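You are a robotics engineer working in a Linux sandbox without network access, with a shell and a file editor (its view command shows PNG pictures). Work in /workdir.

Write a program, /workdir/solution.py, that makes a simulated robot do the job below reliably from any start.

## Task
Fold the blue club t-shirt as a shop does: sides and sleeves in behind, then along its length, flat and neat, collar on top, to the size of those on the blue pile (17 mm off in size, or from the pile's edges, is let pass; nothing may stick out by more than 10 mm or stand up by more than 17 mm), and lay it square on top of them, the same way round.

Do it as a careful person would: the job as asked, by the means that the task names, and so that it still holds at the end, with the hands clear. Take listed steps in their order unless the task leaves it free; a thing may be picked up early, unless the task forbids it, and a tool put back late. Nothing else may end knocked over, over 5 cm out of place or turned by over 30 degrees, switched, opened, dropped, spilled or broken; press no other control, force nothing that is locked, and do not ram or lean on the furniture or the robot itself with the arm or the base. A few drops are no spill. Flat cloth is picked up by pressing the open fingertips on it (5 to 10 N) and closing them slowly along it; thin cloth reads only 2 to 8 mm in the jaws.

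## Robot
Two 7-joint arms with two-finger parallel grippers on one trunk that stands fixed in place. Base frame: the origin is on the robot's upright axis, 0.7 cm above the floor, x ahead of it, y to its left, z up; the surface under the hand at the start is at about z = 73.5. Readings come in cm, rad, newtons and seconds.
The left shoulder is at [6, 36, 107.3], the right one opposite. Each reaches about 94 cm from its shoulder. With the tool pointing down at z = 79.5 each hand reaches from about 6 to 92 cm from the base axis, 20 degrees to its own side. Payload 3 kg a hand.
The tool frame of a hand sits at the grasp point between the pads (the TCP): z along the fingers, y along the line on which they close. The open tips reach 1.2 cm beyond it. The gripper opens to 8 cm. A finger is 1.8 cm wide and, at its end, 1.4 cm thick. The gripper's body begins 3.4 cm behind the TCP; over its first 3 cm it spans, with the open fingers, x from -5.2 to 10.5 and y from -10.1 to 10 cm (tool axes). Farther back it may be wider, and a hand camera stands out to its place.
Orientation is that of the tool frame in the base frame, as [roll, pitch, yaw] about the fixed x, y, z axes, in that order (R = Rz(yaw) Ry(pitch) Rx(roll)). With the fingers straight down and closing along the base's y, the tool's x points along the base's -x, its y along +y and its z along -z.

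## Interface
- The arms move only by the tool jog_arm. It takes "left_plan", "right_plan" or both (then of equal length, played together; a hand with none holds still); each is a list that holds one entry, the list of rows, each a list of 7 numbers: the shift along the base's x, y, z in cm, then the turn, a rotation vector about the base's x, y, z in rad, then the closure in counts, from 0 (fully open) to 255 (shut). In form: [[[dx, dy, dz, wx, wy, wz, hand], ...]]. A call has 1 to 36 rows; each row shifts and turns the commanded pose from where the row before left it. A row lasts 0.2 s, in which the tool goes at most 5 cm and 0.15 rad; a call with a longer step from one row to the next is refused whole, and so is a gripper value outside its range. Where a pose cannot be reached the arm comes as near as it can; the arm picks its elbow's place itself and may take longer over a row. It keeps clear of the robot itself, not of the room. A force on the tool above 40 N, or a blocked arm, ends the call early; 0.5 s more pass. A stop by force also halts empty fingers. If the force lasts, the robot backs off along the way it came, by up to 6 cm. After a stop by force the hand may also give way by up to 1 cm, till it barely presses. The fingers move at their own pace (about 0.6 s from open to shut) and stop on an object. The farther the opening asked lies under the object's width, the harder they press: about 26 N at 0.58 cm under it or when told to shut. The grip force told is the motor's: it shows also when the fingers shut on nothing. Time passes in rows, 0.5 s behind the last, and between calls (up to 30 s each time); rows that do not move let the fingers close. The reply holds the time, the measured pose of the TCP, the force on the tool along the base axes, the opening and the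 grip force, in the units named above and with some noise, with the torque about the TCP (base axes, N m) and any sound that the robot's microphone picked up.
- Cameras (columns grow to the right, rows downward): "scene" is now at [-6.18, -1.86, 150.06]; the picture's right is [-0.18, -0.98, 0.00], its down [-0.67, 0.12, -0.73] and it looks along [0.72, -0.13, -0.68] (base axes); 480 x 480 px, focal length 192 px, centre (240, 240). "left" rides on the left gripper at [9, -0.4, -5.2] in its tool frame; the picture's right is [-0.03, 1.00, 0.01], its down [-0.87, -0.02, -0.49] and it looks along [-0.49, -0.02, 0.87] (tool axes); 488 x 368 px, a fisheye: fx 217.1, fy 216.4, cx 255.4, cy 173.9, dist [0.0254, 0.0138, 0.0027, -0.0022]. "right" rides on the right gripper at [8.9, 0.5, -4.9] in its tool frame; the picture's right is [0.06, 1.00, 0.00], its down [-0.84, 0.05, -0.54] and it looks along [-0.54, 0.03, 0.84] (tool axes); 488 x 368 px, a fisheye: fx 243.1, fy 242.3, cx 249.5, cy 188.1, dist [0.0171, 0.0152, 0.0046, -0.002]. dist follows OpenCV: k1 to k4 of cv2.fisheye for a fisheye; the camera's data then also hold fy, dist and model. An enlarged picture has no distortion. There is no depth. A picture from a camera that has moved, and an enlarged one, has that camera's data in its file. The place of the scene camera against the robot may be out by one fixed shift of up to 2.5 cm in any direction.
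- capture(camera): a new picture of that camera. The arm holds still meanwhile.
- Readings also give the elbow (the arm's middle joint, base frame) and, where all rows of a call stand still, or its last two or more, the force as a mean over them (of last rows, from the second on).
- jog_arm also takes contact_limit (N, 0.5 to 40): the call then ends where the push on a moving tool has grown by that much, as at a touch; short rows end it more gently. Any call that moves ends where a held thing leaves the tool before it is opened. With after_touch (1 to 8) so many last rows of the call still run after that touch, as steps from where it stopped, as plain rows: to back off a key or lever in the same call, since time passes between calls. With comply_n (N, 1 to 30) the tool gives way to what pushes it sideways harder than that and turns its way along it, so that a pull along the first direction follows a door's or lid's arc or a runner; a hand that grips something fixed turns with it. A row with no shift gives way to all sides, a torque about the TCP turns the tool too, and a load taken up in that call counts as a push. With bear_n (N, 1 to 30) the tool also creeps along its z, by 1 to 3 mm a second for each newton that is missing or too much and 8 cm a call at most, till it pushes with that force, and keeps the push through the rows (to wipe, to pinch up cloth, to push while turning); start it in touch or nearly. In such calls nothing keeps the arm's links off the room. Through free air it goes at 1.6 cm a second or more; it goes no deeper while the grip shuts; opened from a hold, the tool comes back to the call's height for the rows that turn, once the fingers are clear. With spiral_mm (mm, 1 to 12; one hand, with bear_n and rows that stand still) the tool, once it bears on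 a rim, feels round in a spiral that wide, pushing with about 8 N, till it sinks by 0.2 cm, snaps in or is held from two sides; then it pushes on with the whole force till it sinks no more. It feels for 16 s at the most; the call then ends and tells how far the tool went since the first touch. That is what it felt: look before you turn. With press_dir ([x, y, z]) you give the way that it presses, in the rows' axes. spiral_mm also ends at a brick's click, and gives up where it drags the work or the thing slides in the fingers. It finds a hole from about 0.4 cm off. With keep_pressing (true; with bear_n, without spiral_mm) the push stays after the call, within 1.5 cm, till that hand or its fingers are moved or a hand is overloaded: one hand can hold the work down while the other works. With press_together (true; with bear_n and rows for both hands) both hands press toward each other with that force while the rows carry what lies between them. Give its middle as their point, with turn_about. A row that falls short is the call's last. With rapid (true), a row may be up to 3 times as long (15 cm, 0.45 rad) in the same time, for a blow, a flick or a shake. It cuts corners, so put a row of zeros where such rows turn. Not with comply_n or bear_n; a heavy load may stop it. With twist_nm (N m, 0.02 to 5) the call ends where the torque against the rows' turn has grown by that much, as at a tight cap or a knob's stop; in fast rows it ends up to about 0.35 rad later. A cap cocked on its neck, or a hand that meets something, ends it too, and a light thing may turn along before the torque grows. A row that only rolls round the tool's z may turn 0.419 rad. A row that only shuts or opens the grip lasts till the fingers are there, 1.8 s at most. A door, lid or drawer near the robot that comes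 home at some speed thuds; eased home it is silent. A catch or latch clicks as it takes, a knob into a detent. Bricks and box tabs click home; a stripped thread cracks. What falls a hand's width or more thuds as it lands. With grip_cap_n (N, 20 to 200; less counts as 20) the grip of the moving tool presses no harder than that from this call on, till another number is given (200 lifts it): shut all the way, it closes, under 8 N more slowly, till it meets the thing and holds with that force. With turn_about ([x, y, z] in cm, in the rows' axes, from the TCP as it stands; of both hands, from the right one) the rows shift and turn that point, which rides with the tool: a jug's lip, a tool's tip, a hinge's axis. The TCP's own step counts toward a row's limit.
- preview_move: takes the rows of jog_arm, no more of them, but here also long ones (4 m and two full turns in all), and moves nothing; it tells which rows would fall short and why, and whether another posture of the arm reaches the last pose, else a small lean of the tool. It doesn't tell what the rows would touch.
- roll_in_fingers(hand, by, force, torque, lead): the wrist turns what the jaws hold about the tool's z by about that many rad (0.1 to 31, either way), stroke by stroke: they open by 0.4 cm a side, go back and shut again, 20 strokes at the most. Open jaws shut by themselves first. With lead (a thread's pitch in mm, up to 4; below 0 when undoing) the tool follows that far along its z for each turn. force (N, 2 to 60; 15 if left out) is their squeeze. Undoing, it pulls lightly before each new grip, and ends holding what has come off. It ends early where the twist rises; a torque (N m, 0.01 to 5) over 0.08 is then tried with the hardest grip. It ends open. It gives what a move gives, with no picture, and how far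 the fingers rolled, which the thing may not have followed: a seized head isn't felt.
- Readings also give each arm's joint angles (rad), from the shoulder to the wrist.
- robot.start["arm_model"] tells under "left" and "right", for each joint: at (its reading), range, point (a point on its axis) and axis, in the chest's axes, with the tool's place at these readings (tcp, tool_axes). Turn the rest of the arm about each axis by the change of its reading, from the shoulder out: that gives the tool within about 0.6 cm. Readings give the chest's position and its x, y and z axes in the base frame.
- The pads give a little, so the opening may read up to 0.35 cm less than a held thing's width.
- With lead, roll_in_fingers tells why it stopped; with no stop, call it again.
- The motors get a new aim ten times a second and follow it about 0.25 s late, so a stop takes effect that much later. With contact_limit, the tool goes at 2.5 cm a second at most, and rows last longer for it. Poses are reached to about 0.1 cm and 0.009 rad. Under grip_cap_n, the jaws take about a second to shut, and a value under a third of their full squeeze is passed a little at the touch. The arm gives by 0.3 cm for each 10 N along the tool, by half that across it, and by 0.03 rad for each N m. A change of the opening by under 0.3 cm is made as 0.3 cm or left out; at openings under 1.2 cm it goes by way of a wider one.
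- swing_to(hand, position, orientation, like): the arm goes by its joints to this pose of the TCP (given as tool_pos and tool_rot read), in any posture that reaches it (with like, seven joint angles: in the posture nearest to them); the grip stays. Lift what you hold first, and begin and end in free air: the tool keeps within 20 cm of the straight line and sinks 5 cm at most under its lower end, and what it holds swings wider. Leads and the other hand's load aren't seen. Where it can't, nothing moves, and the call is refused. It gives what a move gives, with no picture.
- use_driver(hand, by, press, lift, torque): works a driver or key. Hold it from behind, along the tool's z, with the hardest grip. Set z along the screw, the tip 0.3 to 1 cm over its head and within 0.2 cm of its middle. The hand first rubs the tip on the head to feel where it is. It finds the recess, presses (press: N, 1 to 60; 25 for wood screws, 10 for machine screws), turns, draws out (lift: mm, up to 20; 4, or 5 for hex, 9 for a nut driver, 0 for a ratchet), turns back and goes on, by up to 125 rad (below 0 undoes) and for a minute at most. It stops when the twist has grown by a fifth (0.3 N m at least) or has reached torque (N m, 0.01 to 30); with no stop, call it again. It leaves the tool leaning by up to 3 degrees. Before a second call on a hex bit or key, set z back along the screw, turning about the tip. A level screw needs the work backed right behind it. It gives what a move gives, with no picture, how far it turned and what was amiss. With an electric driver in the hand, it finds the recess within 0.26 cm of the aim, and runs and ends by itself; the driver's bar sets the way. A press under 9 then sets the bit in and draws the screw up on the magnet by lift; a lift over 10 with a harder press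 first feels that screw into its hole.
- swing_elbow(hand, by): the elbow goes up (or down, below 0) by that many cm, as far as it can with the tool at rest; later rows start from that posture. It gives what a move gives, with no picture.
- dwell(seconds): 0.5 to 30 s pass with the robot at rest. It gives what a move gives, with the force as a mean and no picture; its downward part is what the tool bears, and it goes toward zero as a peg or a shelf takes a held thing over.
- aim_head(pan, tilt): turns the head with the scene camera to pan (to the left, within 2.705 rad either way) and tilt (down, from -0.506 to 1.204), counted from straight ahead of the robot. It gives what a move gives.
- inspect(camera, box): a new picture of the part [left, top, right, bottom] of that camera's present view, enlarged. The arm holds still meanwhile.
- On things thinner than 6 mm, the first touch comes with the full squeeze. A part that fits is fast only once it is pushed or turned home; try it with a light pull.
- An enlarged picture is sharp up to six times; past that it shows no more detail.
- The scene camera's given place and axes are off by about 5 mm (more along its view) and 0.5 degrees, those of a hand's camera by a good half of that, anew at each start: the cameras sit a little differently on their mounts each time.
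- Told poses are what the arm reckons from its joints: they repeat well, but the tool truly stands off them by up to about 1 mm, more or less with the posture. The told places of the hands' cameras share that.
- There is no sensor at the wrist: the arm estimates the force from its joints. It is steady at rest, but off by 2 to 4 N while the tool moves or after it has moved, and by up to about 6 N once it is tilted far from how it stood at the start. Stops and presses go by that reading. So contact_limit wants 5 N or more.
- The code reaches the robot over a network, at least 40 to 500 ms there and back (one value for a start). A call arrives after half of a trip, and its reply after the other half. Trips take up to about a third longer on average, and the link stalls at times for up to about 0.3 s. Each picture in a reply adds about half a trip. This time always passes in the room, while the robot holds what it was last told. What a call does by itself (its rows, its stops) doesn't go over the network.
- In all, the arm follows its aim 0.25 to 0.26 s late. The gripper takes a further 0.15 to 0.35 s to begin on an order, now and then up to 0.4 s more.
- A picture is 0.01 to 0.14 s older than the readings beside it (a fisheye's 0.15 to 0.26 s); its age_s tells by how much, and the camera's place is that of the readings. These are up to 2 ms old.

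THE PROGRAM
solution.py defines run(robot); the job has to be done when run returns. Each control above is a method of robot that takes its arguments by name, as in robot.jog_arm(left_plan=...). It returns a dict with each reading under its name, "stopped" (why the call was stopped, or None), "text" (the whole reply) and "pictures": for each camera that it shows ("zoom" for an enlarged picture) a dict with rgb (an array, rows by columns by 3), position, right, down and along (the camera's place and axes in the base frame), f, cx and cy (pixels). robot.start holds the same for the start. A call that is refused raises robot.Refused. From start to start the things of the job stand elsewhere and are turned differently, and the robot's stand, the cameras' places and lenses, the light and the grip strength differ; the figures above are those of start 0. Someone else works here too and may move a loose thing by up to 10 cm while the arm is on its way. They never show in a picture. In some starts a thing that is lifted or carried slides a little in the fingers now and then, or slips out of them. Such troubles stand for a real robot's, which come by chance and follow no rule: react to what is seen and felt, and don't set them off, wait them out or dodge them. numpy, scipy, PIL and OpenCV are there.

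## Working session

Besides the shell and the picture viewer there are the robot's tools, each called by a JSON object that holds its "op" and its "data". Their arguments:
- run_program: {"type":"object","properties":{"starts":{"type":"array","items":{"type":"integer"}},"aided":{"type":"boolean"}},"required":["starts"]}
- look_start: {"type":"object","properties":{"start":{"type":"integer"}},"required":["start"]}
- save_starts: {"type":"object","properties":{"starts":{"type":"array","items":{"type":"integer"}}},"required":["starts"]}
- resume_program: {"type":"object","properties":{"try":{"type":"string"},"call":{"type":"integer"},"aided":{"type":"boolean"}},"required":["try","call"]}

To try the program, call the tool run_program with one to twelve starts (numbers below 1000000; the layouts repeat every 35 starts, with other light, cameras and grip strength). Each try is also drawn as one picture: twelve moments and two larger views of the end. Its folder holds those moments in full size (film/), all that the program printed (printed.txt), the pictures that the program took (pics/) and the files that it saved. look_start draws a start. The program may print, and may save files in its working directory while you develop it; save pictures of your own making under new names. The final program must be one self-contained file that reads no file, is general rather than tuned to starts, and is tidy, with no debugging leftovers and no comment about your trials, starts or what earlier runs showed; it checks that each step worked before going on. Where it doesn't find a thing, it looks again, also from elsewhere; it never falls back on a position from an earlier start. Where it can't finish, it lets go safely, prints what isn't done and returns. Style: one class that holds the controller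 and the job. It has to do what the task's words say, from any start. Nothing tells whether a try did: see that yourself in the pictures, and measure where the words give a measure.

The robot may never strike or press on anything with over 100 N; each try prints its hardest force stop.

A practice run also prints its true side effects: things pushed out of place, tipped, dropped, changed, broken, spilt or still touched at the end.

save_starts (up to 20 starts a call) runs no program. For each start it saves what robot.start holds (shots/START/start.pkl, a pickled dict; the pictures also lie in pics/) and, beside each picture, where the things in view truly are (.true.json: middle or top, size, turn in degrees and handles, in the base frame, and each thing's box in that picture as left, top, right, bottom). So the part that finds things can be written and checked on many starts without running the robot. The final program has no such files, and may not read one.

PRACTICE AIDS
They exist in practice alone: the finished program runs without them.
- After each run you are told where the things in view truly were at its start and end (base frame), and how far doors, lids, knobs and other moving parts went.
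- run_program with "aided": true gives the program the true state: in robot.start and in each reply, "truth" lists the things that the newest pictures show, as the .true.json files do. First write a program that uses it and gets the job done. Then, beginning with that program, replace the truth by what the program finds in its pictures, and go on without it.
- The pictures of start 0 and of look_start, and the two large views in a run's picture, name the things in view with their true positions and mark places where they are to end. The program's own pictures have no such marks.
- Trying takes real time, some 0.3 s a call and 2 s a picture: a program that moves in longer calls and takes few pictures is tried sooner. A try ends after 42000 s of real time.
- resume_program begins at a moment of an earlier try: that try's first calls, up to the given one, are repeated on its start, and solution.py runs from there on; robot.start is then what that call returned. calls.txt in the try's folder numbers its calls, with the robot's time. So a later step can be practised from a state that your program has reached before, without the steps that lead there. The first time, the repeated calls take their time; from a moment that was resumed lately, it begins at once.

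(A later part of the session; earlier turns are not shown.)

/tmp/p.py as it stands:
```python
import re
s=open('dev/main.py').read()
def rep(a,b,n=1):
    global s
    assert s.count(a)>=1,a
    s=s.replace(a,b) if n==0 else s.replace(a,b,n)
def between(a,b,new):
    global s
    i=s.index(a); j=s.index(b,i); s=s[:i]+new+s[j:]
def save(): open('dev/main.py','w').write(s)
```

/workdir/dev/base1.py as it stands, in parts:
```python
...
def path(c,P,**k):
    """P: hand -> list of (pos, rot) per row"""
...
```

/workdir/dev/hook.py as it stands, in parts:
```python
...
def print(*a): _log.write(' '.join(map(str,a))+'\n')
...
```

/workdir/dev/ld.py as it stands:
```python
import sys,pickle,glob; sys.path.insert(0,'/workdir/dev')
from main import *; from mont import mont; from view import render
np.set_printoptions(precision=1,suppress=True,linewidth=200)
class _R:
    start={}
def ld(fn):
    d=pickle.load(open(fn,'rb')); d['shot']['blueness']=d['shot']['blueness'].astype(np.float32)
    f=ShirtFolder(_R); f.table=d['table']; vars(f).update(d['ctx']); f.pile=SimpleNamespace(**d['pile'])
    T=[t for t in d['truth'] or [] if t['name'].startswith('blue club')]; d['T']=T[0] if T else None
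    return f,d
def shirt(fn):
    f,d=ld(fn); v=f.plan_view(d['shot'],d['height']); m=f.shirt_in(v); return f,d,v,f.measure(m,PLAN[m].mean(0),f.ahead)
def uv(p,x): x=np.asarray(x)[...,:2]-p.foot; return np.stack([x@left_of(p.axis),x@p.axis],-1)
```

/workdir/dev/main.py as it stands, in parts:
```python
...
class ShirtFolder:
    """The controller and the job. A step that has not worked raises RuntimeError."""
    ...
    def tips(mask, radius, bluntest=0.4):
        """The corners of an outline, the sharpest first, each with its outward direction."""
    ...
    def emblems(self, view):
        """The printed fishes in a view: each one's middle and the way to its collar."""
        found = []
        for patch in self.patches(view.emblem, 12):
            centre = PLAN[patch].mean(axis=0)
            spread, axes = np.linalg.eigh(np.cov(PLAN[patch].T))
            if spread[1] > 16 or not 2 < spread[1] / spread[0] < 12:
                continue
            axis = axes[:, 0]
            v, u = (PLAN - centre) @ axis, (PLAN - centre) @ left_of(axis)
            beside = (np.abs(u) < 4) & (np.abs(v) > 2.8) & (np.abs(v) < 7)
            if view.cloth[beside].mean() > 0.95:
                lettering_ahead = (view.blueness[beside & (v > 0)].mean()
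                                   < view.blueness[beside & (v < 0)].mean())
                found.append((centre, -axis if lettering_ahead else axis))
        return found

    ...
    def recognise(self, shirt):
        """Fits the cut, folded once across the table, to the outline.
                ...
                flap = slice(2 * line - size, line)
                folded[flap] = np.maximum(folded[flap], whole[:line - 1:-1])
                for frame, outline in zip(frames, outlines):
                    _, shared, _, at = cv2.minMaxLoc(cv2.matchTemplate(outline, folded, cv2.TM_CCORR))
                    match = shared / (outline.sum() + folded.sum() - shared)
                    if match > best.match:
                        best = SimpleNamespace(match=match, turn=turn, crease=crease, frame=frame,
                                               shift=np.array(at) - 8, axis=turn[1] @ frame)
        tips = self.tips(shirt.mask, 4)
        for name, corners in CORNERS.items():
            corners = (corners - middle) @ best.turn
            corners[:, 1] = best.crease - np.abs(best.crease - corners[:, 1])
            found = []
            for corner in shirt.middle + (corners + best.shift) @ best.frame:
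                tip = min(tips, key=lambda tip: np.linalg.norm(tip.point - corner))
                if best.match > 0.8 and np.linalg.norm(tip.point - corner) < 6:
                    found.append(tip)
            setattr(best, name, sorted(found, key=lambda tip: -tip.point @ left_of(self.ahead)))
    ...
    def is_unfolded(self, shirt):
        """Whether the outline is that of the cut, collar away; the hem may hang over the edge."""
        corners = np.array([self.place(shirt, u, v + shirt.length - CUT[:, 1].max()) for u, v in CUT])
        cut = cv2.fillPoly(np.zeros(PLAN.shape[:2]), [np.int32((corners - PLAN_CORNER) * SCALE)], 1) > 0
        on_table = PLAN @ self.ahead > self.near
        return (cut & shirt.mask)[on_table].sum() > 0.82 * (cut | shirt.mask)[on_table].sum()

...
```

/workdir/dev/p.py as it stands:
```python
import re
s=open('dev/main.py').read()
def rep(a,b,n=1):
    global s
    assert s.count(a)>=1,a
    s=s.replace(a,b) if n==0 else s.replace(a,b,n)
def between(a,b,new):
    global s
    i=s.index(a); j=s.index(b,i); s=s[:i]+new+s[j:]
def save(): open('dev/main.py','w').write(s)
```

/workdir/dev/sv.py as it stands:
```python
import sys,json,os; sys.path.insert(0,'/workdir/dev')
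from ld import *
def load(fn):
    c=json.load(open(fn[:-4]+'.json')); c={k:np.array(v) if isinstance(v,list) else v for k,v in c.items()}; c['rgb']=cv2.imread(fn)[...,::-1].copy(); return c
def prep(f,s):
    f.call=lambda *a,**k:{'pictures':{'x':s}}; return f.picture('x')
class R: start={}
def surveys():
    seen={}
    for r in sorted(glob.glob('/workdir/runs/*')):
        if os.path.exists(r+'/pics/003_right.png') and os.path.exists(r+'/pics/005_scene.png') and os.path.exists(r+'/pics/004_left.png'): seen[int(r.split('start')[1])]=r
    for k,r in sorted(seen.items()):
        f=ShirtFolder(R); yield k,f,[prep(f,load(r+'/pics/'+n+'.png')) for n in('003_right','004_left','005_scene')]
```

```bash
cd /workdir; head -3 runs/042_start57/log.txt | cut -c1-200; tail -32 runs/042_start57/arm.txt | sed 's/ \[.*| / /' | cut -c1-150; sed -n '/carry_to/,$p' runs/042_start57/log.txt | cut -c1-160
```

```text
survey n0 t0 real0
    table 75.42 yaw 11.0 near 30.7 mat 46.5 origin [38.5  9.3] pile c[ 56.1 -25.8] a14.9 L21.9 W18.1 h2.89 e[ 54.5 -25.4] ea14.9
    look 18 c[48.6 22. ] a-25.7 L23.3 W17.1 area 343 flat/sl 0 0.527 0.565 off -0.4 open 0.24 top 7.1
114 jog_a t234.8 wall 31 [42.8  3.7  2.2  1.7  0.1  0.2] e[ 21. -19. 131.] q[ 0.8  0.5  0.   2.3  0.2  0.1 -1.1]
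115 jog_a t236.5 wall 31 [42.8  3.8  1.6  1.7  0.1  0.2] e[ 22. -19. 130.] q[ 0.8  0.5  0.   2.3  0.2  0.1 -1.1]
116 jog_a t238.3 wall 31 [42.9  3.8  1.7  1.7  0.1  0.2] e[ 22. -19. 130.] q[ 0.8  0.5  0.   2.3  0.2  0.1 -1.1]
117 jog_a t243.8 wall 26 [74.7  9.   3.7  1.7 -0.   0.4] e[ 35. -21. 110.] q[ 0.5  1.2  0.1  0.9  0.4  0.9 -1.5]
118 jog_a t245.0 wall 26 [74.7  8.9  3.7  1.7 -0.   0.4] e[ 35. -21. 110.] q[ 0.5  1.2  0.1  0.9  0.4  0.9 -1.5]
119 jog_a t246.0 wall 26 [76.3  9.3  8.2  1.7  0.   0.4] e[ 35. -21. 111.] q[ 0.5  1.2  0.1  0.8  0.4  0.9 -1.4]
120 jog_a t248.1 wall 26 [78.3 -1.4 14.   1.7  0.   0. ] e[ 34. -22. 115.] q[ 0.5  1.1 -0.1  0.9  0.1  1.2 -1.3]
121 jog_a t251.2 wall 14 [ 50.5 -23.3  28.    2.7   0.4  -0.2] e[  5. -39. 140.] q[ 0.6 -0.3 -0.2  2.6 -0.6  0.6 -2. ]
123 jog_a t254.7 wall 28 [58.9 13.5 40.9  3.2  0.4  0. ] e[ 19. -22. 134.] q[ 0.9  0.3 -0.1  1.5 -0.3  1.  -2.3]
125 jog_a t259.0 wall 34 [59.5 13.2 11.8  1.7  0.2  0. ] e[ 23. -15. 126.] q[ 1.   0.7 -0.2  1.6  0.   0.7 -0.9]
127 jog_a t260.9 wall 36 [59.6 13.   2.9  1.7  0.2  0. ] e[ 25. -13. 121.] q[ 0.9  0.9 -0.2  1.6  0.1  0.5 -0.9]
128 jog_a t262.5 wall 36 [59.9 13.1  2.   1.7  0.2  0. ] e[ 25. -13. 120.] q[ 0.9  0.9 -0.2  1.6  0.1  0.5 -0.9]
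129 jog_a t268.2 wall 36 [60.3 13.3  1.5  1.7  0.2  0. ] e[ 25. -13. 120.] q[ 0.9  0.9 -0.2  1.5  0.1  0.5 -0.9]
130 jog_a t274.8 wall 24 [ 69.5 -22.2  24.9  -1.3   0.    0. ] e[ 23. -25. 133.] q[ 0.8  0.5 -0.7  1.8  0.4  1.1  1.3]
132 jog_a t278.7 wall 20 [ 50.9 -27.2   5.6  -1.3   0.3   0.1] e[ 24. -29. 134.] q[ 0.3  0.4  0.1  2.4  1.7 -0.1 -0. ]
133 jog_a t280.4 wall 20 [ 50.9 -27.2   5.6  -1.3   0.3   0.1] e[ 23. -29. 134.] q[ 0.3  0.4  0.1  2.4  1.8 -0.1 -0.1]
134 jog_a t281.6 wall 19 [ 49.  -27.7  11.5  -1.3   0.3   0.1] e[ 16. -32. 138.] q[ 0.6  0.1 -0.2  2.7  0.8 -0.   0.9]
135 jog_a t284.6 wall 19 [ 56.2 -25.9  17.    0.3  -0.    0. ] e[ 17. -32. 138.] q[ 0.7  0.1 -0.5  2.3  0.1  0.7 -0.1]
136 jog_a t292.5 wall 21 [ 52.5 -23.6   9.8   0.3   0.    0. ] e[ 19. -29. 136.] q[ 0.7  0.2 -0.4  2.5  0.2  0.5 -0.1]
137 jog_a t297.9 wall 22 [ 59.9 -27.8   9.9   0.3   0.    0. ] e[ 23. -28. 134.] q[ 0.6  0.4 -0.5  2.2  0.3  0.6 -0.3]
138 jog_a t302.2 wall 11 [ 50.4 -23.2  30.1   2.7   0.4  -0.2] e[  5. -42. 139.] q[ 0.8 -0.4 -0.4  2.6 -0.7  0.7 -1.9]
140 jog_a t307.1 wall 23 [ 55.8 -25.1   4.9   0.4   0.    0. ] e[ 24. -27. 133.] q[ 0.6  0.4 -0.3  2.3  0.4  0.4 -0.5]
141 jog_a t309.0 wall 22 [ 54.5 -26.9   4.8   0.3  -0.    0. ] e[ 24. -27. 133.] q[ 0.6  0.4 -0.4  2.4  0.4  0.4 -0.4]
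142 jog_a t310.0 wall 21 [ 54.5 -27.   10.7   0.3  -0.    0. ] e[ 20. -30. 136.] q[ 0.7  0.2 -0.5  2.4  0.2  0.5 -0.2]
143 jog_a t314.5 wall 11 [ 50.4 -23.4  30.    2.7   0.4  -0.2] e[  5. -42. 139.] q[ 0.8 -0.4 -0.5  2.6 -0.7  0.7 -1.9]
145 jog_a t319.6 wall 23 [ 55.2 -25.5   4.8   0.3   0.   -0. ] e[ 24. -27. 133.] q[ 0.6  0.4 -0.4  2.4  0.4  0.4 -0.4]
146 jog_a t321.1 wall 22 [ 54.9 -26.7   4.8   0.3  -0.    0. ] e[ 24. -27. 133.] q[ 0.6  0.4 -0.4  2.4  0.4  0.4 -0.4]
147 jog_a t322.1 wall 21 [ 54.9 -26.8  10.7   0.3  -0.   -0. ] e[ 20. -29. 136.] q[ 0.7  0.3 -0.5  2.4  0.2  0.5 -0.2]
148 jog_a t326.4 wall 11 [ 50.3 -23.3  30.    2.7   0.4  -0.1] e[  5. -43. 139.] q[ 0.8 -0.4 -0.5  2.6 -0.7  0.7 -1.9]
150 jog_a t328.5 wall 11 [ 50.3 -23.3  29.9   2.7   0.4  -0.2] e[  5. -43. 139.] q[ 0.8 -0.4 -0.5  2.6 -0.7  0.7 -1.9]
151 jog_a t330.3 wall 12 [ 50.3 -23.1  31.    2.7   0.4  -0.2] e[  4. -42. 139.] q[ 0.7 -0.4 -0.4  2.6 -0.6  0.8 -2. ]
152 jog_a t332.7 wall 17 [ 56.4 -22.6  30.    1.8  -0.   -0. ] e[ 12. -35. 139.] q[ 0.7 -0.1 -0.4  2.2 -0.   1.  -1.5]
carry_to_pile n120 t248 real1080
    pile 122 c[ 56.1 -25.7] a14.7 L21.9 W18.2 h2.89 e[ 54.6 -25.4] ea14.9
    look 124 c[67.3 13.9] a6.0 L21.9 W19.1 area 381 flat/sl 0 0.679 0.690 off -2.6 open 0.27 top 4.3
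    pinch 129 diff 0.02 r [60.3 13.3  1.5] lean0.23 F12 w0.84 dt 13.5
    over: emblem moved [-0.1 -0.4] hang [17.8 16.5 16. ]
pat_flat n134 t282 real1613
square_up n137 t298 real1752
    stack 139 off [0.7 0.8] emb [0.5 2.3] ang 7.8 L22.1 W19.2 top 7.0
      ! elbow to wall 11 143
    stack 144 off [0.3 0.2] emb [-0.4  1.3] ang 3.2 L22.1 W19.0 top 7.0
      > 148 jog_arm the right forearm leant on something, up to 7 N
      ! elbow to wall 11 148
    stack 149 off [-0.   0.1] emb [-0.8  1. ] ang 2.7 L22.2 W19.1 top 7.0
The shirt lies folded on the pile.
let_go n149 t326 real1872
      > 150 jog_arm the right forearm leant on something, up to 8 N
      ! elbow to wall 11 150
      > 151 jog_arm the right forearm leant on something, up to 56 N
      > 151 jog_arm stopped in row 2 (right hand): the arm was blocked (forearm on something outside); the commanded pose is now the measured one
end n152 t333 real1875
    truth {'centre': [55.2, -26.3, 79.6], 'corners': [[68.3, -31.4, 79.4], [62.2, -13.6, 79.5], [44.6, -20.2, 79.3], [48.4, -37.3, 79.7]], 'top_z': 82.4, 'own_c
    truth {'centre': [56.2, -26.2, 77.6], 'corners': [[67.1, -33.1, 77.2], [62.4, -15.0, 78.5], [43.6, -22.3, 78.0], [46.9, -35.8, 78.0]], 'top_z': 79.1}
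    truth {'centre': [55.9, -26.9, 75.9], 'corners': [[66.4, -34.2, 76.8], [62.6, -16.0, 76.8], [43.4, -22.4, 76.3], [46.2, -36.1, 76.2]], 'top_z': 77.1}
```

```bash
cd /workdir && cut -c1-130 runs/042_start67/log.txt | head -75; ls runs/042_start67/*.pkl | head -30 | tr '\n' ' '
```

```text
survey n0 t0 real0
    table 74.03 yaw 2.5 near 24.2 mat 46.5 origin [38.5 14.1] pile c[ 59.9 -25.4] a21.6 L22.3 W18.5 h2.37 e[ 58.2 -25.2] ea21.6
    look 18 c[46.3 14.4] a-26.0 L23.9 W17.6 area 351 flat/sl 0 0.501 0.574 off -8.6 open 0.24 top 7.3
    fit 0.41 axis -70 crease 2 hem 0 sleeves 0
pick n18 t29 real24 right
    pinch 24 diff 0.06 r [56.2 11.3  1.5] lean0.00 F4 w0.40 dt 7.8
draw_out n24 t40 real62 right
    pinch 30  l [60.2 18.1  1.4] lean0.01 F5 w0.30 dt 5.1
lay_hanging_side_out n30 t53 real246
    look 35 c[64.2 12.3] a9.2 L32.2 W31.4 area 1040 flat/sl 0 0.956 0.869 off -1.3 open 0.69 top 3.9
    fit 0.91 axis 15 crease 10 hem 1 sleeves 1
pick n35 t64 real372 left
    pinch 41 diff 0.04 l [47.1 21.9  1.4] lean0.00 F6 w0.40 dt 12.5
draw_out n41 t83 real444 left
    pinch 47  r [49.   5.7  1.5] lean0.01 F5 w0.50 dt 10.9
lay_hanging_side_out n47 t101 real579
    look 52 c[66.5 15.1] a2.5 L24.8 W32.0 area 789 flat/sl 0 1.231 1.166 off -0.3 open 0.51 top 4.1
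    fit 0.82 axis -129 crease 4 hem 1 sleeves 1
pick n52 t114 real664 right
    pinch 58 diff 0.04 r [56.5  7.4  1.4] lean0.00 F6 w0.40 dt 14.1
draw_out n58 t131 real745 right
    pinch 64  l [58.2 17.2  1.4] lean0.00 F3 w0.25 dt 6.5
lay_hanging_side_out n64 t145 real888
    look 71 c[72.9 17.7] a70.1 L40.0 W16.6 area 606 flat/sl 0 0.474 0.349 off 11.3 open 0.42 top 4.5
    fit 0.74 axis -96 crease 2 hem 0 sleeves 0
pick n71 t160 real1005 left
    pinch 77 diff 0.08 l [58.3  9.   1.5] lean0.01 F5 w0.42 dt 12.1
draw_out n77 t177 real1082 left
    pinch 83  r [56.   7.6  1.3] lean0.01 F6 w0.35 dt 7.0
lay_hanging_side_out n83 t192 real1225
    look 88 c[66.1 16.2] a43.3 L29.2 W23.1 area 705 flat/sl 0 0.750 0.872 off 10.9 open 0.47 top 5.4
    fit 0.76 axis 57 crease 2 hem 0 sleeves 0
pick n88 t204 real1329 right
    pinch 94 diff 0.03 r [56.2 20.   1.5] lean0.00 F1 w0.40 dt 12.1
draw_out n94 t220 real1369 right
    pinch 100  l [60.5 15.7  1.7] lean0.00 F5 w0.40 dt 5.1
lay_hanging_side_out n100 t234 real1499
    look 105 c[69.  16.1] a-8.5 L20.0 W40.3 area 822 flat/sl 0 1.216 1.281 off -3.1 open 0.54 top 4.5
    fit 0.90 axis -88 crease 4 hem 2 sleeves 1
pick n105 t246 real1604 left
    pinch 111 diff 0.07 l [53.2  3.1  1.4] lean0.01 F4 w0.42 dt 12.1
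draw_out n111 t264 real1670 left
    pinch 117  r [64.5 12.2  1.8] lean0.01 F6 w0.40 dt 7.0
lay_hanging_side_out n117 t278 real1797
    look 124 c[68.5 15.2] a84.4 L40.5 W19.8 area 604 flat/sl 0 0.403 0.379 off 9.5 open 0.4 top 5.1
    fit 0.70 axis 41 crease 2 hem 0 sleeves 0
pick n124 t291 real1888 right
    pinch 130 diff 0.06 r [60.1 -3.6  1.5] lean0.00 F0 w0.40 dt 12.8
draw_out n130 t308 real1942 right
    pinch 136  l [63.7 17.6  1.5] lean0.00 F6 w0.40 dt 7.4
lay_hanging_side_out n136 t324 real2046
    look 143 c[69.5 16.7] a-79.3 L39.1 W17.9 area 599 flat/sl 0 0.408 0.435 off -9.1 open 0.41 top 5.2
    fit 0.71 axis -24 crease 2 hem 0 sleeves 0
pick n143 t338 real2122 left
    pinch 149 diff 0.06 l [74.2 -4.7  1.3] lean0.04 F6 w0.35 dt 11.1
draw_out n149 t355 real2152 left
    pinch 155  r [58.2  9.2  1.3] lean0.00 F5 w0.30 dt 5.6
lay_hanging_side_out n155 t370 real2262
    look 160 c[64.4 15.9] a2.0 L35.7 W31.7 area 1129 flat/sl 0 0.898 0.841 off 0.5 open 0.76 top 4.5
    fit 0.87 axis 2 crease 12 hem 2 sleeves 0
    pinch 167 diff 0.07 l [49.1 29.6  1.4] lean0.01 F6 w0.30 r [48.8  1.2  1.5] lean0.01 F5 w0.42 dt 10.0
lay_by_hem n167 t400 real2380 28.491688261666766
    look 173 c[59.2 15.7] a3.5 L43.5 W31.8 area 1420 flat/sl 1 0.717 0.700 off 0.8 open 0.94 top 2.5
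slide n173 t418 real2452 12
    look 182 c[60.3 26. ] a6.3 L42.6 W32.3 area 1438 flat/sl 1 0.725 0.796 off 11.5 open 0.96 top 2.4
slide n182 t438 real2497
    look 191 c[60.7 13.7] a3.1 L42.1 W32.4 area 1447 flat/sl 1 0.819 0.785 off -1.2 open 0.98 top 2.0
fold_side n191 t453 real2532 right
    pinch 198 diff 0.04 r [71.6 -8.2  1.5] lean0.00 F6 w0.25 l [41.2 -0.9  1.5] lean0.00 F7 w0.30 dt 8.6
    look 204 c[60.3 17.1] a3.5 L42.6 W24.0 area 1084 flat/sl 0 0.723 0.579 off 2.2 open 0.74 top 3.2
fold_side n204 t478 real2619 left
    pinch 211 diff 0.01 l [70.3 37.4  1.5] lean0.01 F6 w0.23 r [39.8 26.3  1.5] lean0.00 F5 w0.30 dt 6.4
    look 217 c[60.3 14.2] a3.2 L43.1 W17.6 area 763 flat/sl 0 0.488 0.508 off -0.8 open 0.51 top 3.3
fold_length n217 t507 real2688
    look 219 c[60.4 14.3] a3.5 L43.1 W17.8 area 765 flat/sl 0 0.486 0.513 off -0.7 open 0.51 top 3.3
runs/042_start67/v01_pile.pkl runs/042_start67/v02_shirt.pkl runs/042_start67/v03_trail.pkl runs/042_start67/v04_shirt.pkl runs/042_start67/v05_trail.pkl runs/042_start67/v06_shirt.pkl runs/042_start67/v07_trail.pkl runs/042_start67/v08_shirt.pkl runs/042_start67/v09_trail.pkl runs/042_start67/v10_shirt.pkl runs/042_start67/v11_trail.pkl runs/042_start67/v12_shirt.pkl runs/042_start67/v13_trail.pkl runs/042_start67/v14_shirt.pkl runs/042_start67/v15_trail.pkl runs/042_start67/v16_shirt.pkl runs/042_start67/v17_trail.pkl runs/042_start67/v18_shirt.pkl runs/042_start67/v19_shirt.pkl runs/042_start67/v20_shirt.pkl runs/042_start67/v21_shirt.pkl runs/042_start67/v22_shirt.pkl runs/042_start67/v23_shirt.pkl runs/042_start67/v24_shirt.pkl runs/042_start67/v25_pile.pkl runs/042_start67/v26_shirt.pkl runs/042_start67/v27_over.pkl runs/042_start67/v28_stack.pkl 
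```

```bash
cd /workdir && python3 dev/view.py 4 400 runs/042_start67/v{04,05,06,07,08,09,10,11,12,13,14,16}_*.pkl
```

```text
(no output)
```

View /tmp/m.png

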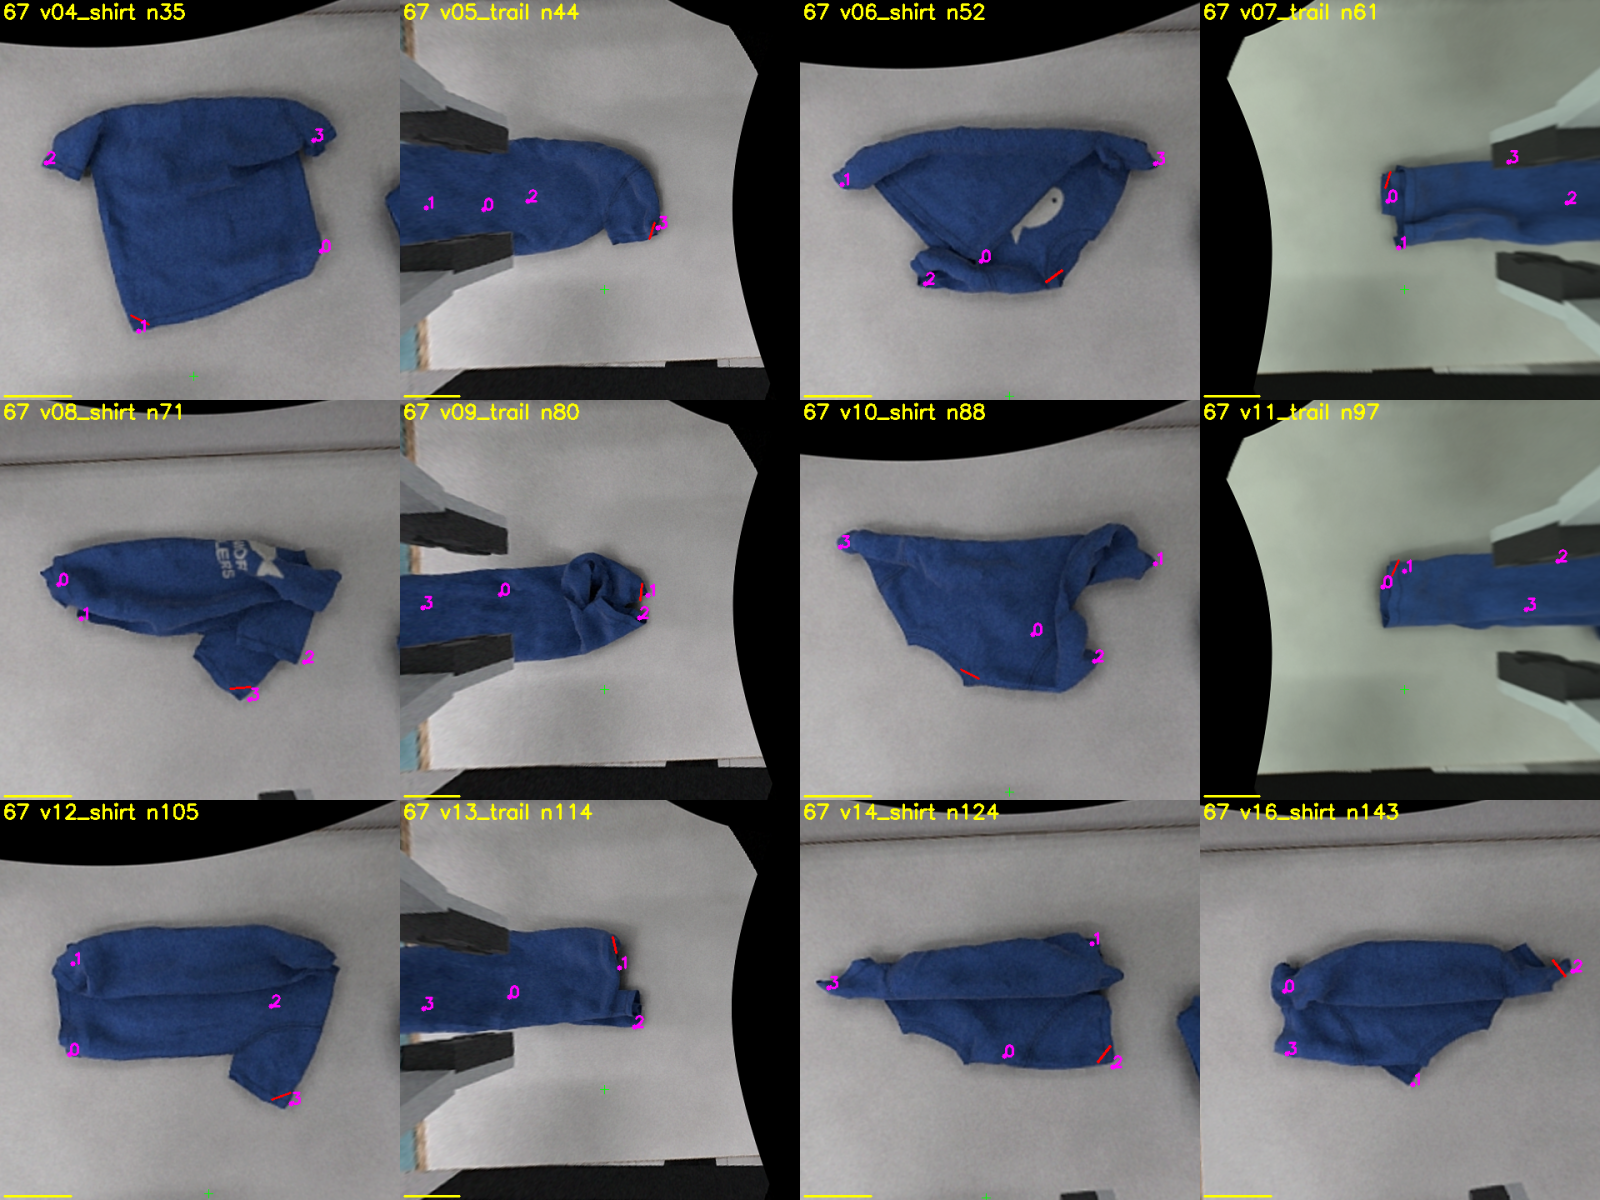

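```bash
cd /workdir && cat /tmp/fl2.py; python3 /tmp/fl2.py; cat > /tmp/r1.py <<'E'
import sys; sys.path.insert(0,'/workdir/dev')
from ld import *
import main
from multiprocessing import Pool
def one(fn):
    f,d,v,s=shirt(fn)
    if s.mask.sum()<600*25 or f.is_unfolded(s) or s.width<26 and s.length>40: return
    out=[]
    for b in (0.4,0.43,0.46):
        ShirtFolder.tips.__defaults__=(b,); r=f.recognise(s); C=np.array(d['T']['own_corners'])[:,:2]
        out.append(str(np.array([min(np.linalg.norm(C[:2]-t.point,axis=1)) for t in r.hem]))+str(np.array([min(np.linalg.norm(C[2:]-t.point,axis=1)) for t in r.sleeves])))
    if len(set(out))>1: return fn[5:-10]+' %.2f '%r.match+' | '.join(out)
for r in Pool(8).map(one,sorted(glob.glob('runs/03[19]*/v*_shirt.pkl')+glob.glob('runs/042*/v*_shirt.pkl'))):
    if r: print(r)
E
python3 /tmp/r1.py; nproc
```

```text
import sys; sys.path.insert(0,'/workdir/dev')
from ld import *
ims=[]
for r in sys.argv[1:]:
    fs=sorted(glob.glob(r+'/v*_shirt.pkl'))
    f,d,v,s=shirt(fs[-2]); f2,d2,v2,p=shirt(fs[-1])
    T,T2=d['T'],d2['T']
    pull=max(0, f.place(s,0,s.length-2.9)@f.ahead-77)
    print(r[5:],'L%.1f pull %.1f'%(s.length,pull),'neck',uv(s,T['neck'])[1].round(1),'->',uv(s,T2['neck']),'hem',uv(s,T['own_corners'][:2])[:,1],'->',uv(s,T2['own_corners'][:2]).ravel(),'fold',uv(s,p.foot)[1].round(1),'far',uv(s,f.place(p,0,p.length))[1].round(1),'grips',uv(s,np.array(d['pinch'])[:2,:2]).ravel(),np.array(d['pinch'])[0,4:].round(2))
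    ims+=[render(fs[-1],R=15)]
mont(ims,cols=4,size=380)
031_start17/v12 0.85 [10.4][ 4.3 24.6] | [19.6 10.4][ 1.3 24.6] | [19.6 10.4][ 1.3 24.6]
031_start18/v18 0.85 [5.2][25.2] | [5.2][ 5.5 25.2] | [5.2][ 5.5 25.2]
031_start5/v10 0.84 [4.1 0.1][1.7] | [4.1 0.1][4.3 1.7] | [4.1 0.1][4.3 1.7]
031_start5/v16 0.93 [0.5 0.5][2.5 3.1] | [0.5 0.5][2.5 3.1] | [0.5 0.5][3.  3.1]
039_start40/v04 0.90 [0.5 0.4][5.] | [0.5 0.4][4.2 5. ] | [0.5 0.4][4.2 5. ]
039_start45/v10 0.81 [11.4][28.] | [11.4][11. 28.] | [23.8 11.4][11. 28.]
039_start52/v15 0.84 [30.8][17.6] | [30.8][17.6] | [30.8 35.9][17.6]
042_start40/v04 0.90 [0.7 2. ][1.1 5.8] | [0.7 2. ][3.9 5.8] | [0.7 2. ][3.9 5.8]
042_start42/v04 0.89 [2.3 1.3][3.2 4.9] | [4.4 1.3][3.2 4.9] | [4.4 1.3][3.2 4.9]
042_start67/v04 0.91 [0.6][3.3] | [0.6 4.5][3.9 3.3] | [0.6 4.5][3.9 3.3]
042_start67/v06 0.82 [10.4][0.4] | [8.7][0.4] | [8.7][0.4]
2Traceback (most recent call last):
  File "/tmp/fl2.py", line 11, in <module>
    mont(ims,cols=4,size=380)
    ~~~~^^^^^^^^^^^^^^^^^^^^^
  File "/workdir/dev/mont.py", line 9, in mont
    H=max(i.shape[0] for i in ims); W=max(i.shape[1] for i in ims)
ValueError: max() iterable argument is empty
```

```bash
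cd /workdir && python3 - <<'E'
exec(open('dev/p.py').read())
rep('''            found = []
            for corner in shirt.middle + (corners + best.shift) @ best.frame:
                tip = min(tips, key=lambda tip: np.linalg.norm(tip.point - corner))
                if best.match > 0.8 and np.linalg.norm(tip.point - corner) < 6:
                    found.append(tip)
''','''            found = []
            for corner in shirt.middle + (corners + best.shift) @ best.frame:
                found += [tip for tip in tips if np.linalg.norm(tip.point - corner) < 6][:1]
''')
rep("        tips = self.tips(shirt.mask, 4)\n","        tips = self.tips(shirt.mask, 4, 0.43) if best.match > 0.8 else []\n")
save()
E
python3 /tmp/fl2.py runs/042_start{37,42,45,46,47,52,57,67}; for s in 37 42 45 46 47 52 57 67; do echo "== $s"; sed -n '/^fold_length/,$p' runs/042_start$s/log.txt | grep -E "pinch|look|over|stack" | sed 's/area.*open [0-9.]*//; s/diff [0-9.]*//' | cut -c5-120; done; python3 dev/t6.py runs/042_start{37,42,45,46,47,52,57,67}
```

```text
042_start37 L43.2 pull 11.3 neck 41.8 -> [-0.7 29.3] hem [ 0.8 -0.4] -> [-3.7 32.   3.3 33.2] fold 11.1 far 33.2 grips [ 6.6 -0.  -6.6  0.4] [ 0.1 -0.1]
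042_start42 L43.4 pull 0.6 neck 42.2 -> [-0.7 40.3] hem [0.7 2.7] -> [-3.6 41.6  2.6 40.4] fold 20.4 far 42.1 grips [ 6.   0.7 -6.4  0.3] [ 0.1 -0.2]
042_start45 L42.3 pull 0.0 neck 40.5 -> [ 0.2 40. ] hem [-0.4 -0.5] -> [-3.6 43.   1.5 42.6] fold 21.9 far 43.4 grips [ 6.7  0.4 -6.4  1. ] [ 0.1 -0.1]
042_start46 L43.1 pull 0.0 neck 42.1 -> [-1.1 41.1] hem [1.8 1.3] -> [-0.7 41.1  1.9 41.8] fold 21.3 far 42.5 grips [ 6.   0.5 -6.   0.9] [ 0.1 -0.1]
042_start47 L43.7 pull 1.6 neck 42.5 -> [-0.2 39.4] hem [1.8 1.3] -> [-1.5 39.9  2.4 39.9] fold 19.0 far 40.4 grips [ 6.6  1.2 -6.6  0.9] [ 0.1 -0.2]
042_start52 L43.1 pull 3.3 neck 42.1 -> [-1.9 37.6] hem [0.6 1.1] -> [-0.  39.3  1.2 38.1] fold 18.2 far 39.7 grips [ 6.6  0.5 -6.3 -0.3] [ 0.2 -0.1]
042_start57 L42.9 pull 2.9 neck 41.8 -> [-2.  38.3] hem [1.4 1.6] -> [-5.9 37.9  0.8 37.5] fold 18.0 far 39.8 grips [ 6.4  1.3 -6.7  3. ] [ 0.1 -0.1]
042_start67 L43.1 pull 2.6 neck 42.2 -> [-2.6 39.3] hem [-0.   1.2] -> [ 0.  40.2  1.5 39. ] fold 19.4 far 41.0 grips [ 6.3  0.7 -6.1  0.4] [ 0.1 -0.1]
== 37
look 108 c[70.7  1.8] a8.0 L43.2 W17.6  top 2.7
pinch 115  l [47.9  5.2  1.3] lean0.20 F5 w2.30 r [50.6 -7.5  1.7] lean0.21 F4 w0.44 dt 6.5
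look 123 c[71.3  1.6] a7.5 L22.2 W18.3  top 4.2
pinch 128  r [64.   0.7  1.8] lean0.23 F12 w1.01 dt 10.5
over: emblem moved None hang [14.1 17.1 18.2]
stack 138 off [0.9 0.9] emb [1.4 0.1] ang 0.5 L22.0 W18.8 top 7.7
stack 143 off [0.4 0.6] emb [ 0.4 -1. ] ang 3.9 L21.4 W18.1 top 7.5
== 42
look 96 c[60.2 -1.3] a-11.9 L43.4 W18.2  top 3.5
pinch 103  l [41.1  8.8  1.8] lean0.19 F2 w0.34 r [38.1 -3.1  1.7] lean0.21 F4 w0.34 dt 9.2
look 111 c[69.5 -3.2] a-10.3 L21.7 W18.9  top 4.1
pinch 116  r [62.5 -1.7  1.8] lean0.23 F12 w0.78 dt 13.2
over: emblem moved None hang [18.9 21.1 18. ]
stack 126 off [0.3 1.7] emb [0.2 2.7] ang 2.8 L23.7 W18.5 top 7.2
stack 131 off [0.3 1.1] emb [0.1 1.3] ang 4.7 L22.7 W18.4 top 7.2
stack 136 off [0.3 1.1] emb [0. 1.] ang 4.5 L22.7 W18.4 top 7.1
stack 141 off [0.2 1.1] emb [-0.1  0.9] ang 4.9 L22.6 W18.3 top 7.1
stack 146 off [0.2 1.1] emb [-0.   0.9] ang 4.4 L22.6 W18.4 top 7.1
== 45
look 250 c[61.  -3.6] a4.5 L42.3 W18.4  top 3.2
pinch 257  l [39.9  1.4  1.8] lean0.20 F2 w0.55 r [ 41.6 -11.4   1.5] lean0.20 F7 w0.53 dt 12.2
look 265 c[72.4 -2.6] a2.7 L21.5 W18.8  top 4.2
pinch 270  r [65.3 -2.9  1.9] lean0.23 F12 w1.10 dt 10.6
over: emblem moved [-1.4  0.6] hang [15.7 17.9 16.1]
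stack 280 off [-0.   1.4] emb [-0.1  0.7] ang 0.8 L20.5 W18.2 top 8.0
stack 285 off [0.1 1.1] emb [-0.1  0. ] ang 3.8 L20.7 W18.2 top 8.3
stack 290 off [0.1 1. ] emb [-0.1 -0.2] ang 3.3 L20.8 W18.2 top 8.4
stack 295 off [0.1 1. ] emb [-0.2 -0.4] ang 3.5 L20.8 W18.4 top 8.5
stack 300 off [0.2 1. ] emb [-0.1 -0.6] ang 3.8 L20.9 W18.4 top 8.5
== 46
look 112 c[59.  -5.3] a-1.9 L43.1 W17.4  top 2.7
pinch 119  l [38.3  1.2  1.7] lean0.20 F2 w0.31 r [ 38.3 -10.5   1.6] lean0.20 F4 w0.34 dt 8.5
look 127 c[69.4 -6. ] a-3.3 L21.3 W17.8  top 3.7
pinch 132  r [62.5 -5.6  1.7] lean0.23 F14 w0.77 dt 11.7
over: emblem moved [-0.3 -0.1] hang [17.  15.8 17. ]
stack 142 off [-0.1  1. ] emb [0.3 2.4] ang -6.7 L22.4 W17.8 top 6.5
stack 147 off [0.1 0.7] emb [0.7 1.2] ang -2.1 L21.5 W17.6 top 6.7
stack 152 off [-0.   0.4] emb [0.6 0.5] ang -1.5 L21.2 W17.5 top 6.8
== 47
look 94 c[59.5  5.5] a-3.6 L43.7 W17.8  top 3.7
pinch 101  l [39.4 13.3  1.5] lean0.20 F1 w0.22 r [38.3  0.3  1.6] lean0.20 F5 w0.22 dt 7.3
look 109 c[67.4  4.6] a-4.4 L21.4 W18.3  top 3.6
pinch 114  r [60.4  5.3  1.9] lean0.23 F12 w0.87 dt 11.4
over: emblem moved [-0.2 -0.1] hang [17.4 15.9 16.5]
stack 125 off [-0.5 -0.5] emb [-1.5  0.7] ang 0.3 L22.7 W17.8 top 6.8
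stack 130 off [-0.3 -0.3] emb [-1.1  1. ] ang 1.6 L22.7 W17.6 top 6.7
== 52
look 105 c[59.2 17.9] a14.0 L43.1 W17.6  top 3.5
pinch 112  l [37.2 19.3  2. ] lean0.20 F5 w0.30 r [39.6  6.5  1.9] lean0.20 F4 w0.22 dt 7.6
look 120 c[66.3 20.1] a15.6 L21.5 W18.5  top 4.2
pinch 125  r [59.6 18.2  1.7] lean0.23 F12 w0.89 dt 10.5
over: emblem moved [-0.6 -0.4] hang [17.5 16.6 15.7]
stack 135 off [ 1.  -0.9] emb [2.  0.1] ang -0.5 L23.3 W18.8 top 6.1
stack 140 off [ 0.3 -0.3] emb [0.8 0.8] ang -1.1 L23.3 W18.5 top 6.9
== 57
look 94 c[59.9 13.4] a9.6 L42.7 W17.6  top 3.6
pinch 103  l [38.5 16.4  6.9] lean0.20 F1 w3.61 r [41.8  3.8  6.7] lean0.20 F1 w3.61 dt 12.0
ng again: the pinch caught no cloth.
look 109 c[59.9 13.4] a9.6 L42.9 W17.4  top 3.5
pinch 116  l [39.  16.4  1.8] lean0.20 F2 w0.25 r [42.9  3.8  1.7] lean0.20 F-0 w0.25 dt 9.2
look 124 c[67.3 13.9] a6.0 L21.9 W19.1  top 4.3
pinch 129  r [60.3 13.3  1.5] lean0.23 F12 w0.84 dt 13.5
over: emblem moved [-0.1 -0.4] hang [17.8 16.5 16. ]
stack 139 off [0.7 0.8] emb [0.5 2.3] ang 7.8 L22.1 W19.2 top 7.0
stack 144 off [0.3 0.2] emb [-0.4  1.3] ang 3.2 L22.1 W19.0 top 7.0
stack 149 off [-0.   0.1] emb [-0.8  1. ] ang 2.7 L22.2 W19.1 top 7.0
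== 67
look 219 c[60.4 14.3] a3.5 L43.1 W17.8  top 3.3
pinch 226  l [39.3 19.1  1.6] lean0.20 F5 w0.30 r [39.6  7.1  1.7] lean0.20 F4 w0.38 dt 7.5
look 234 c[69.1 13.9] a0.8 L21.6 W18.6  top 4.1
pinch 239  r [62.1 14.1  1.7] lean0.23 F12 w0.82 dt 10.9
over: emblem moved [-0.8 -0.6] hang [17.3 18.6 16.5]
042_start37 strip L43.2 W [16.7 18.2 18.9] neck [-0.2 41.8] top 2.7 parcel L22.2 W18.3 neck [-0.4 18.3] hem [20.9 22.1] top 4.2
   pile L22.0 W18.2 | fold [2.3 2.6 0.8] sides [-0.1  8.9  9.1] [-0.1  8.4  8.6] neck [-0.1 18.5] hem [20.2 21.5] top 7.3 
   corners [[-8.6, 0.8], [9.0, 0.6], [-8.3, 18.7], [8.3, 18.0]] pile [[-7.3, -0.7], [6.4, -0.5], [-9.8, 19.4], [8.8, 19.3]]
042_start42 strip L43.4 W [15.7 18.8 19.4] neck [-0.5 42.2] top 3.5 parcel L21.7 W18.9 neck [-1.  19.9] hem [21.1 20.1] top 4.1
   pile L21.9 W18.2 | fold [0.9 0.6 0.8] sides [8.8 9.6 9.2] [7.9 9.1 8.8] neck [ 0.8 22.2] hem [18.5 20.1] top 7.1 
   corners [[-9.8, 3.1], [8.5, 1.8], [-6.7, 22.2], [8.2, 20.9]] pile [[-7.2, -0.4], [6.7, -0.4], [-9.6, 19.5], [9.0, 19.6]]
042_start45 strip L42.3 W [16.8 18.9 19.8] neck [ 0.2 40.5] top 3.2 parcel L21.5 W18.8 neck [ 0.4 18.2] hem [21.3 20.7] top 4.2
   pile L21.9 W18.2 | fold [1.8 1.5 1.9] sides [6.8 9.4 9.1] [3.2 8.6 9.1] neck [-0.4 19. ] hem [19.2 17.5] top 8.5 
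   corners [[-8.1, 2.9], [9.4, 1.8], [-7.0, 18.9], [8.2, 18.4]] pile [[-7.5, -0.1], [6.5, 0.3], [-10.4, 19.9], [8.3, 20.6]]
042_start46 strip L43.1 W [15.2 18.8 18. ] neck [-0.9 42.1] top 2.7 parcel L21.3 W17.8 neck [-0.5 19.8] hem [19.8 20.5] top 3.7
   pile L21.7 W18.3 | fold [1.  0.8 0.6] sides [8.6 8.6 8.4] [8.4 8.6 8.9] neck [-1.7 20.7] hem [18.6 19. ] top 6.8 
   corners [[-8.4, 0.3], [9.9, 2.3], [-7.6, 19.4], [6.3, 21.2]] pile [[-7.2, -0.7], [6.7, -0.6], [-9.6, 19.5], [9.1, 19.5]]
042_start47 strip L43.7 W [16.8 18.7 18.4] neck [ 0.5 42.5] top 3.7 parcel L21.4 W18.3 neck [ 0.3 20.3] hem [20.9 20.8] top 3.6
   pile L21.8 W18.2 | fold [-1.3 -0.9 -0.1] sides [8.1 8.6 8.6] [10.1  9.4  8.8] neck [-0.8 20.6] hem [17.6 18.2] top 6.7 
   corners [[-9.8, 1.1], [8.5, -0.2], [-5.2, 22.5], [7.2, 20.9]] pile [[-7.0, -0.4], [6.8, -0.3], [-9.6, 19.6], [9.1, 20.1]]
042_start52 strip L43.1 W [16.7 18.4 19.2] neck [-2.  42.1] top 3.5 parcel L21.5 W18.5 neck [-2.5 19.3] hem [21.1 19.9] top 4.2
   pile L21.8 W18.2 | fold [-1.  -0.9 -0.9] sides [9.1 9.2 9.6] [8.6 8.9 8.6] neck [ 1.2 21.3] hem [17.5 17.1] top 6.9 
   corners [[-9.1, -0.6], [9.3, -0.1], [-8.4, 20.4], [8.3, 21.2]] pile [[-7.3, -0.4], [6.4, -0.3], [-9.7, 19.7], [9.0, 19.9]]
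042_start57 strip L42.9 W [17.  18.  19.9] neck [-1.4 41.8] top 3.5 parcel L21.9 W19.1 neck [-0.7 20.4] hem [20.3 19.5] top 4.3
   pile L21.9 W18.2 | fold [1.1 0.2 0.4] sides [ 8.6  9.2 10.1] [9.2 9.6 9.4] neck [ 0.6 21. ] hem [18.  17.1] top 7.0 
   corners [[-9.2, 0.5], [8.3, 1.2], [-8.6, 21.3], [10.2, 19.9]] pile [[-7.4, -0.6], [6.5, -0.3], [-9.9, 19.7], [8.8, 19.7]]
042_start67 strip L43.1 W [16.  18.4 19.1] neck [-1.9 42.2] top 3.3 parcel L21.6 W18.6 neck [-1.4 20. ] hem [20.7 19.4] top 4.1
   pile L22.2 W18.5 | fold [1.4 1.  1.2] sides [7.4 9.2 8.4] [8.2 8.9 9.1] neck [ 0.4 20.9] hem [21.6 18.2] top 6.6 
   corners [[-7.9, 0.5], [9.2, 2.5], [-8.5, 20.0], [7.2, 21.1]] pile [[-7.1, -0.9], [6.7, -0.6], [-9.5, 18.9], [9.1, 19.1]]
```

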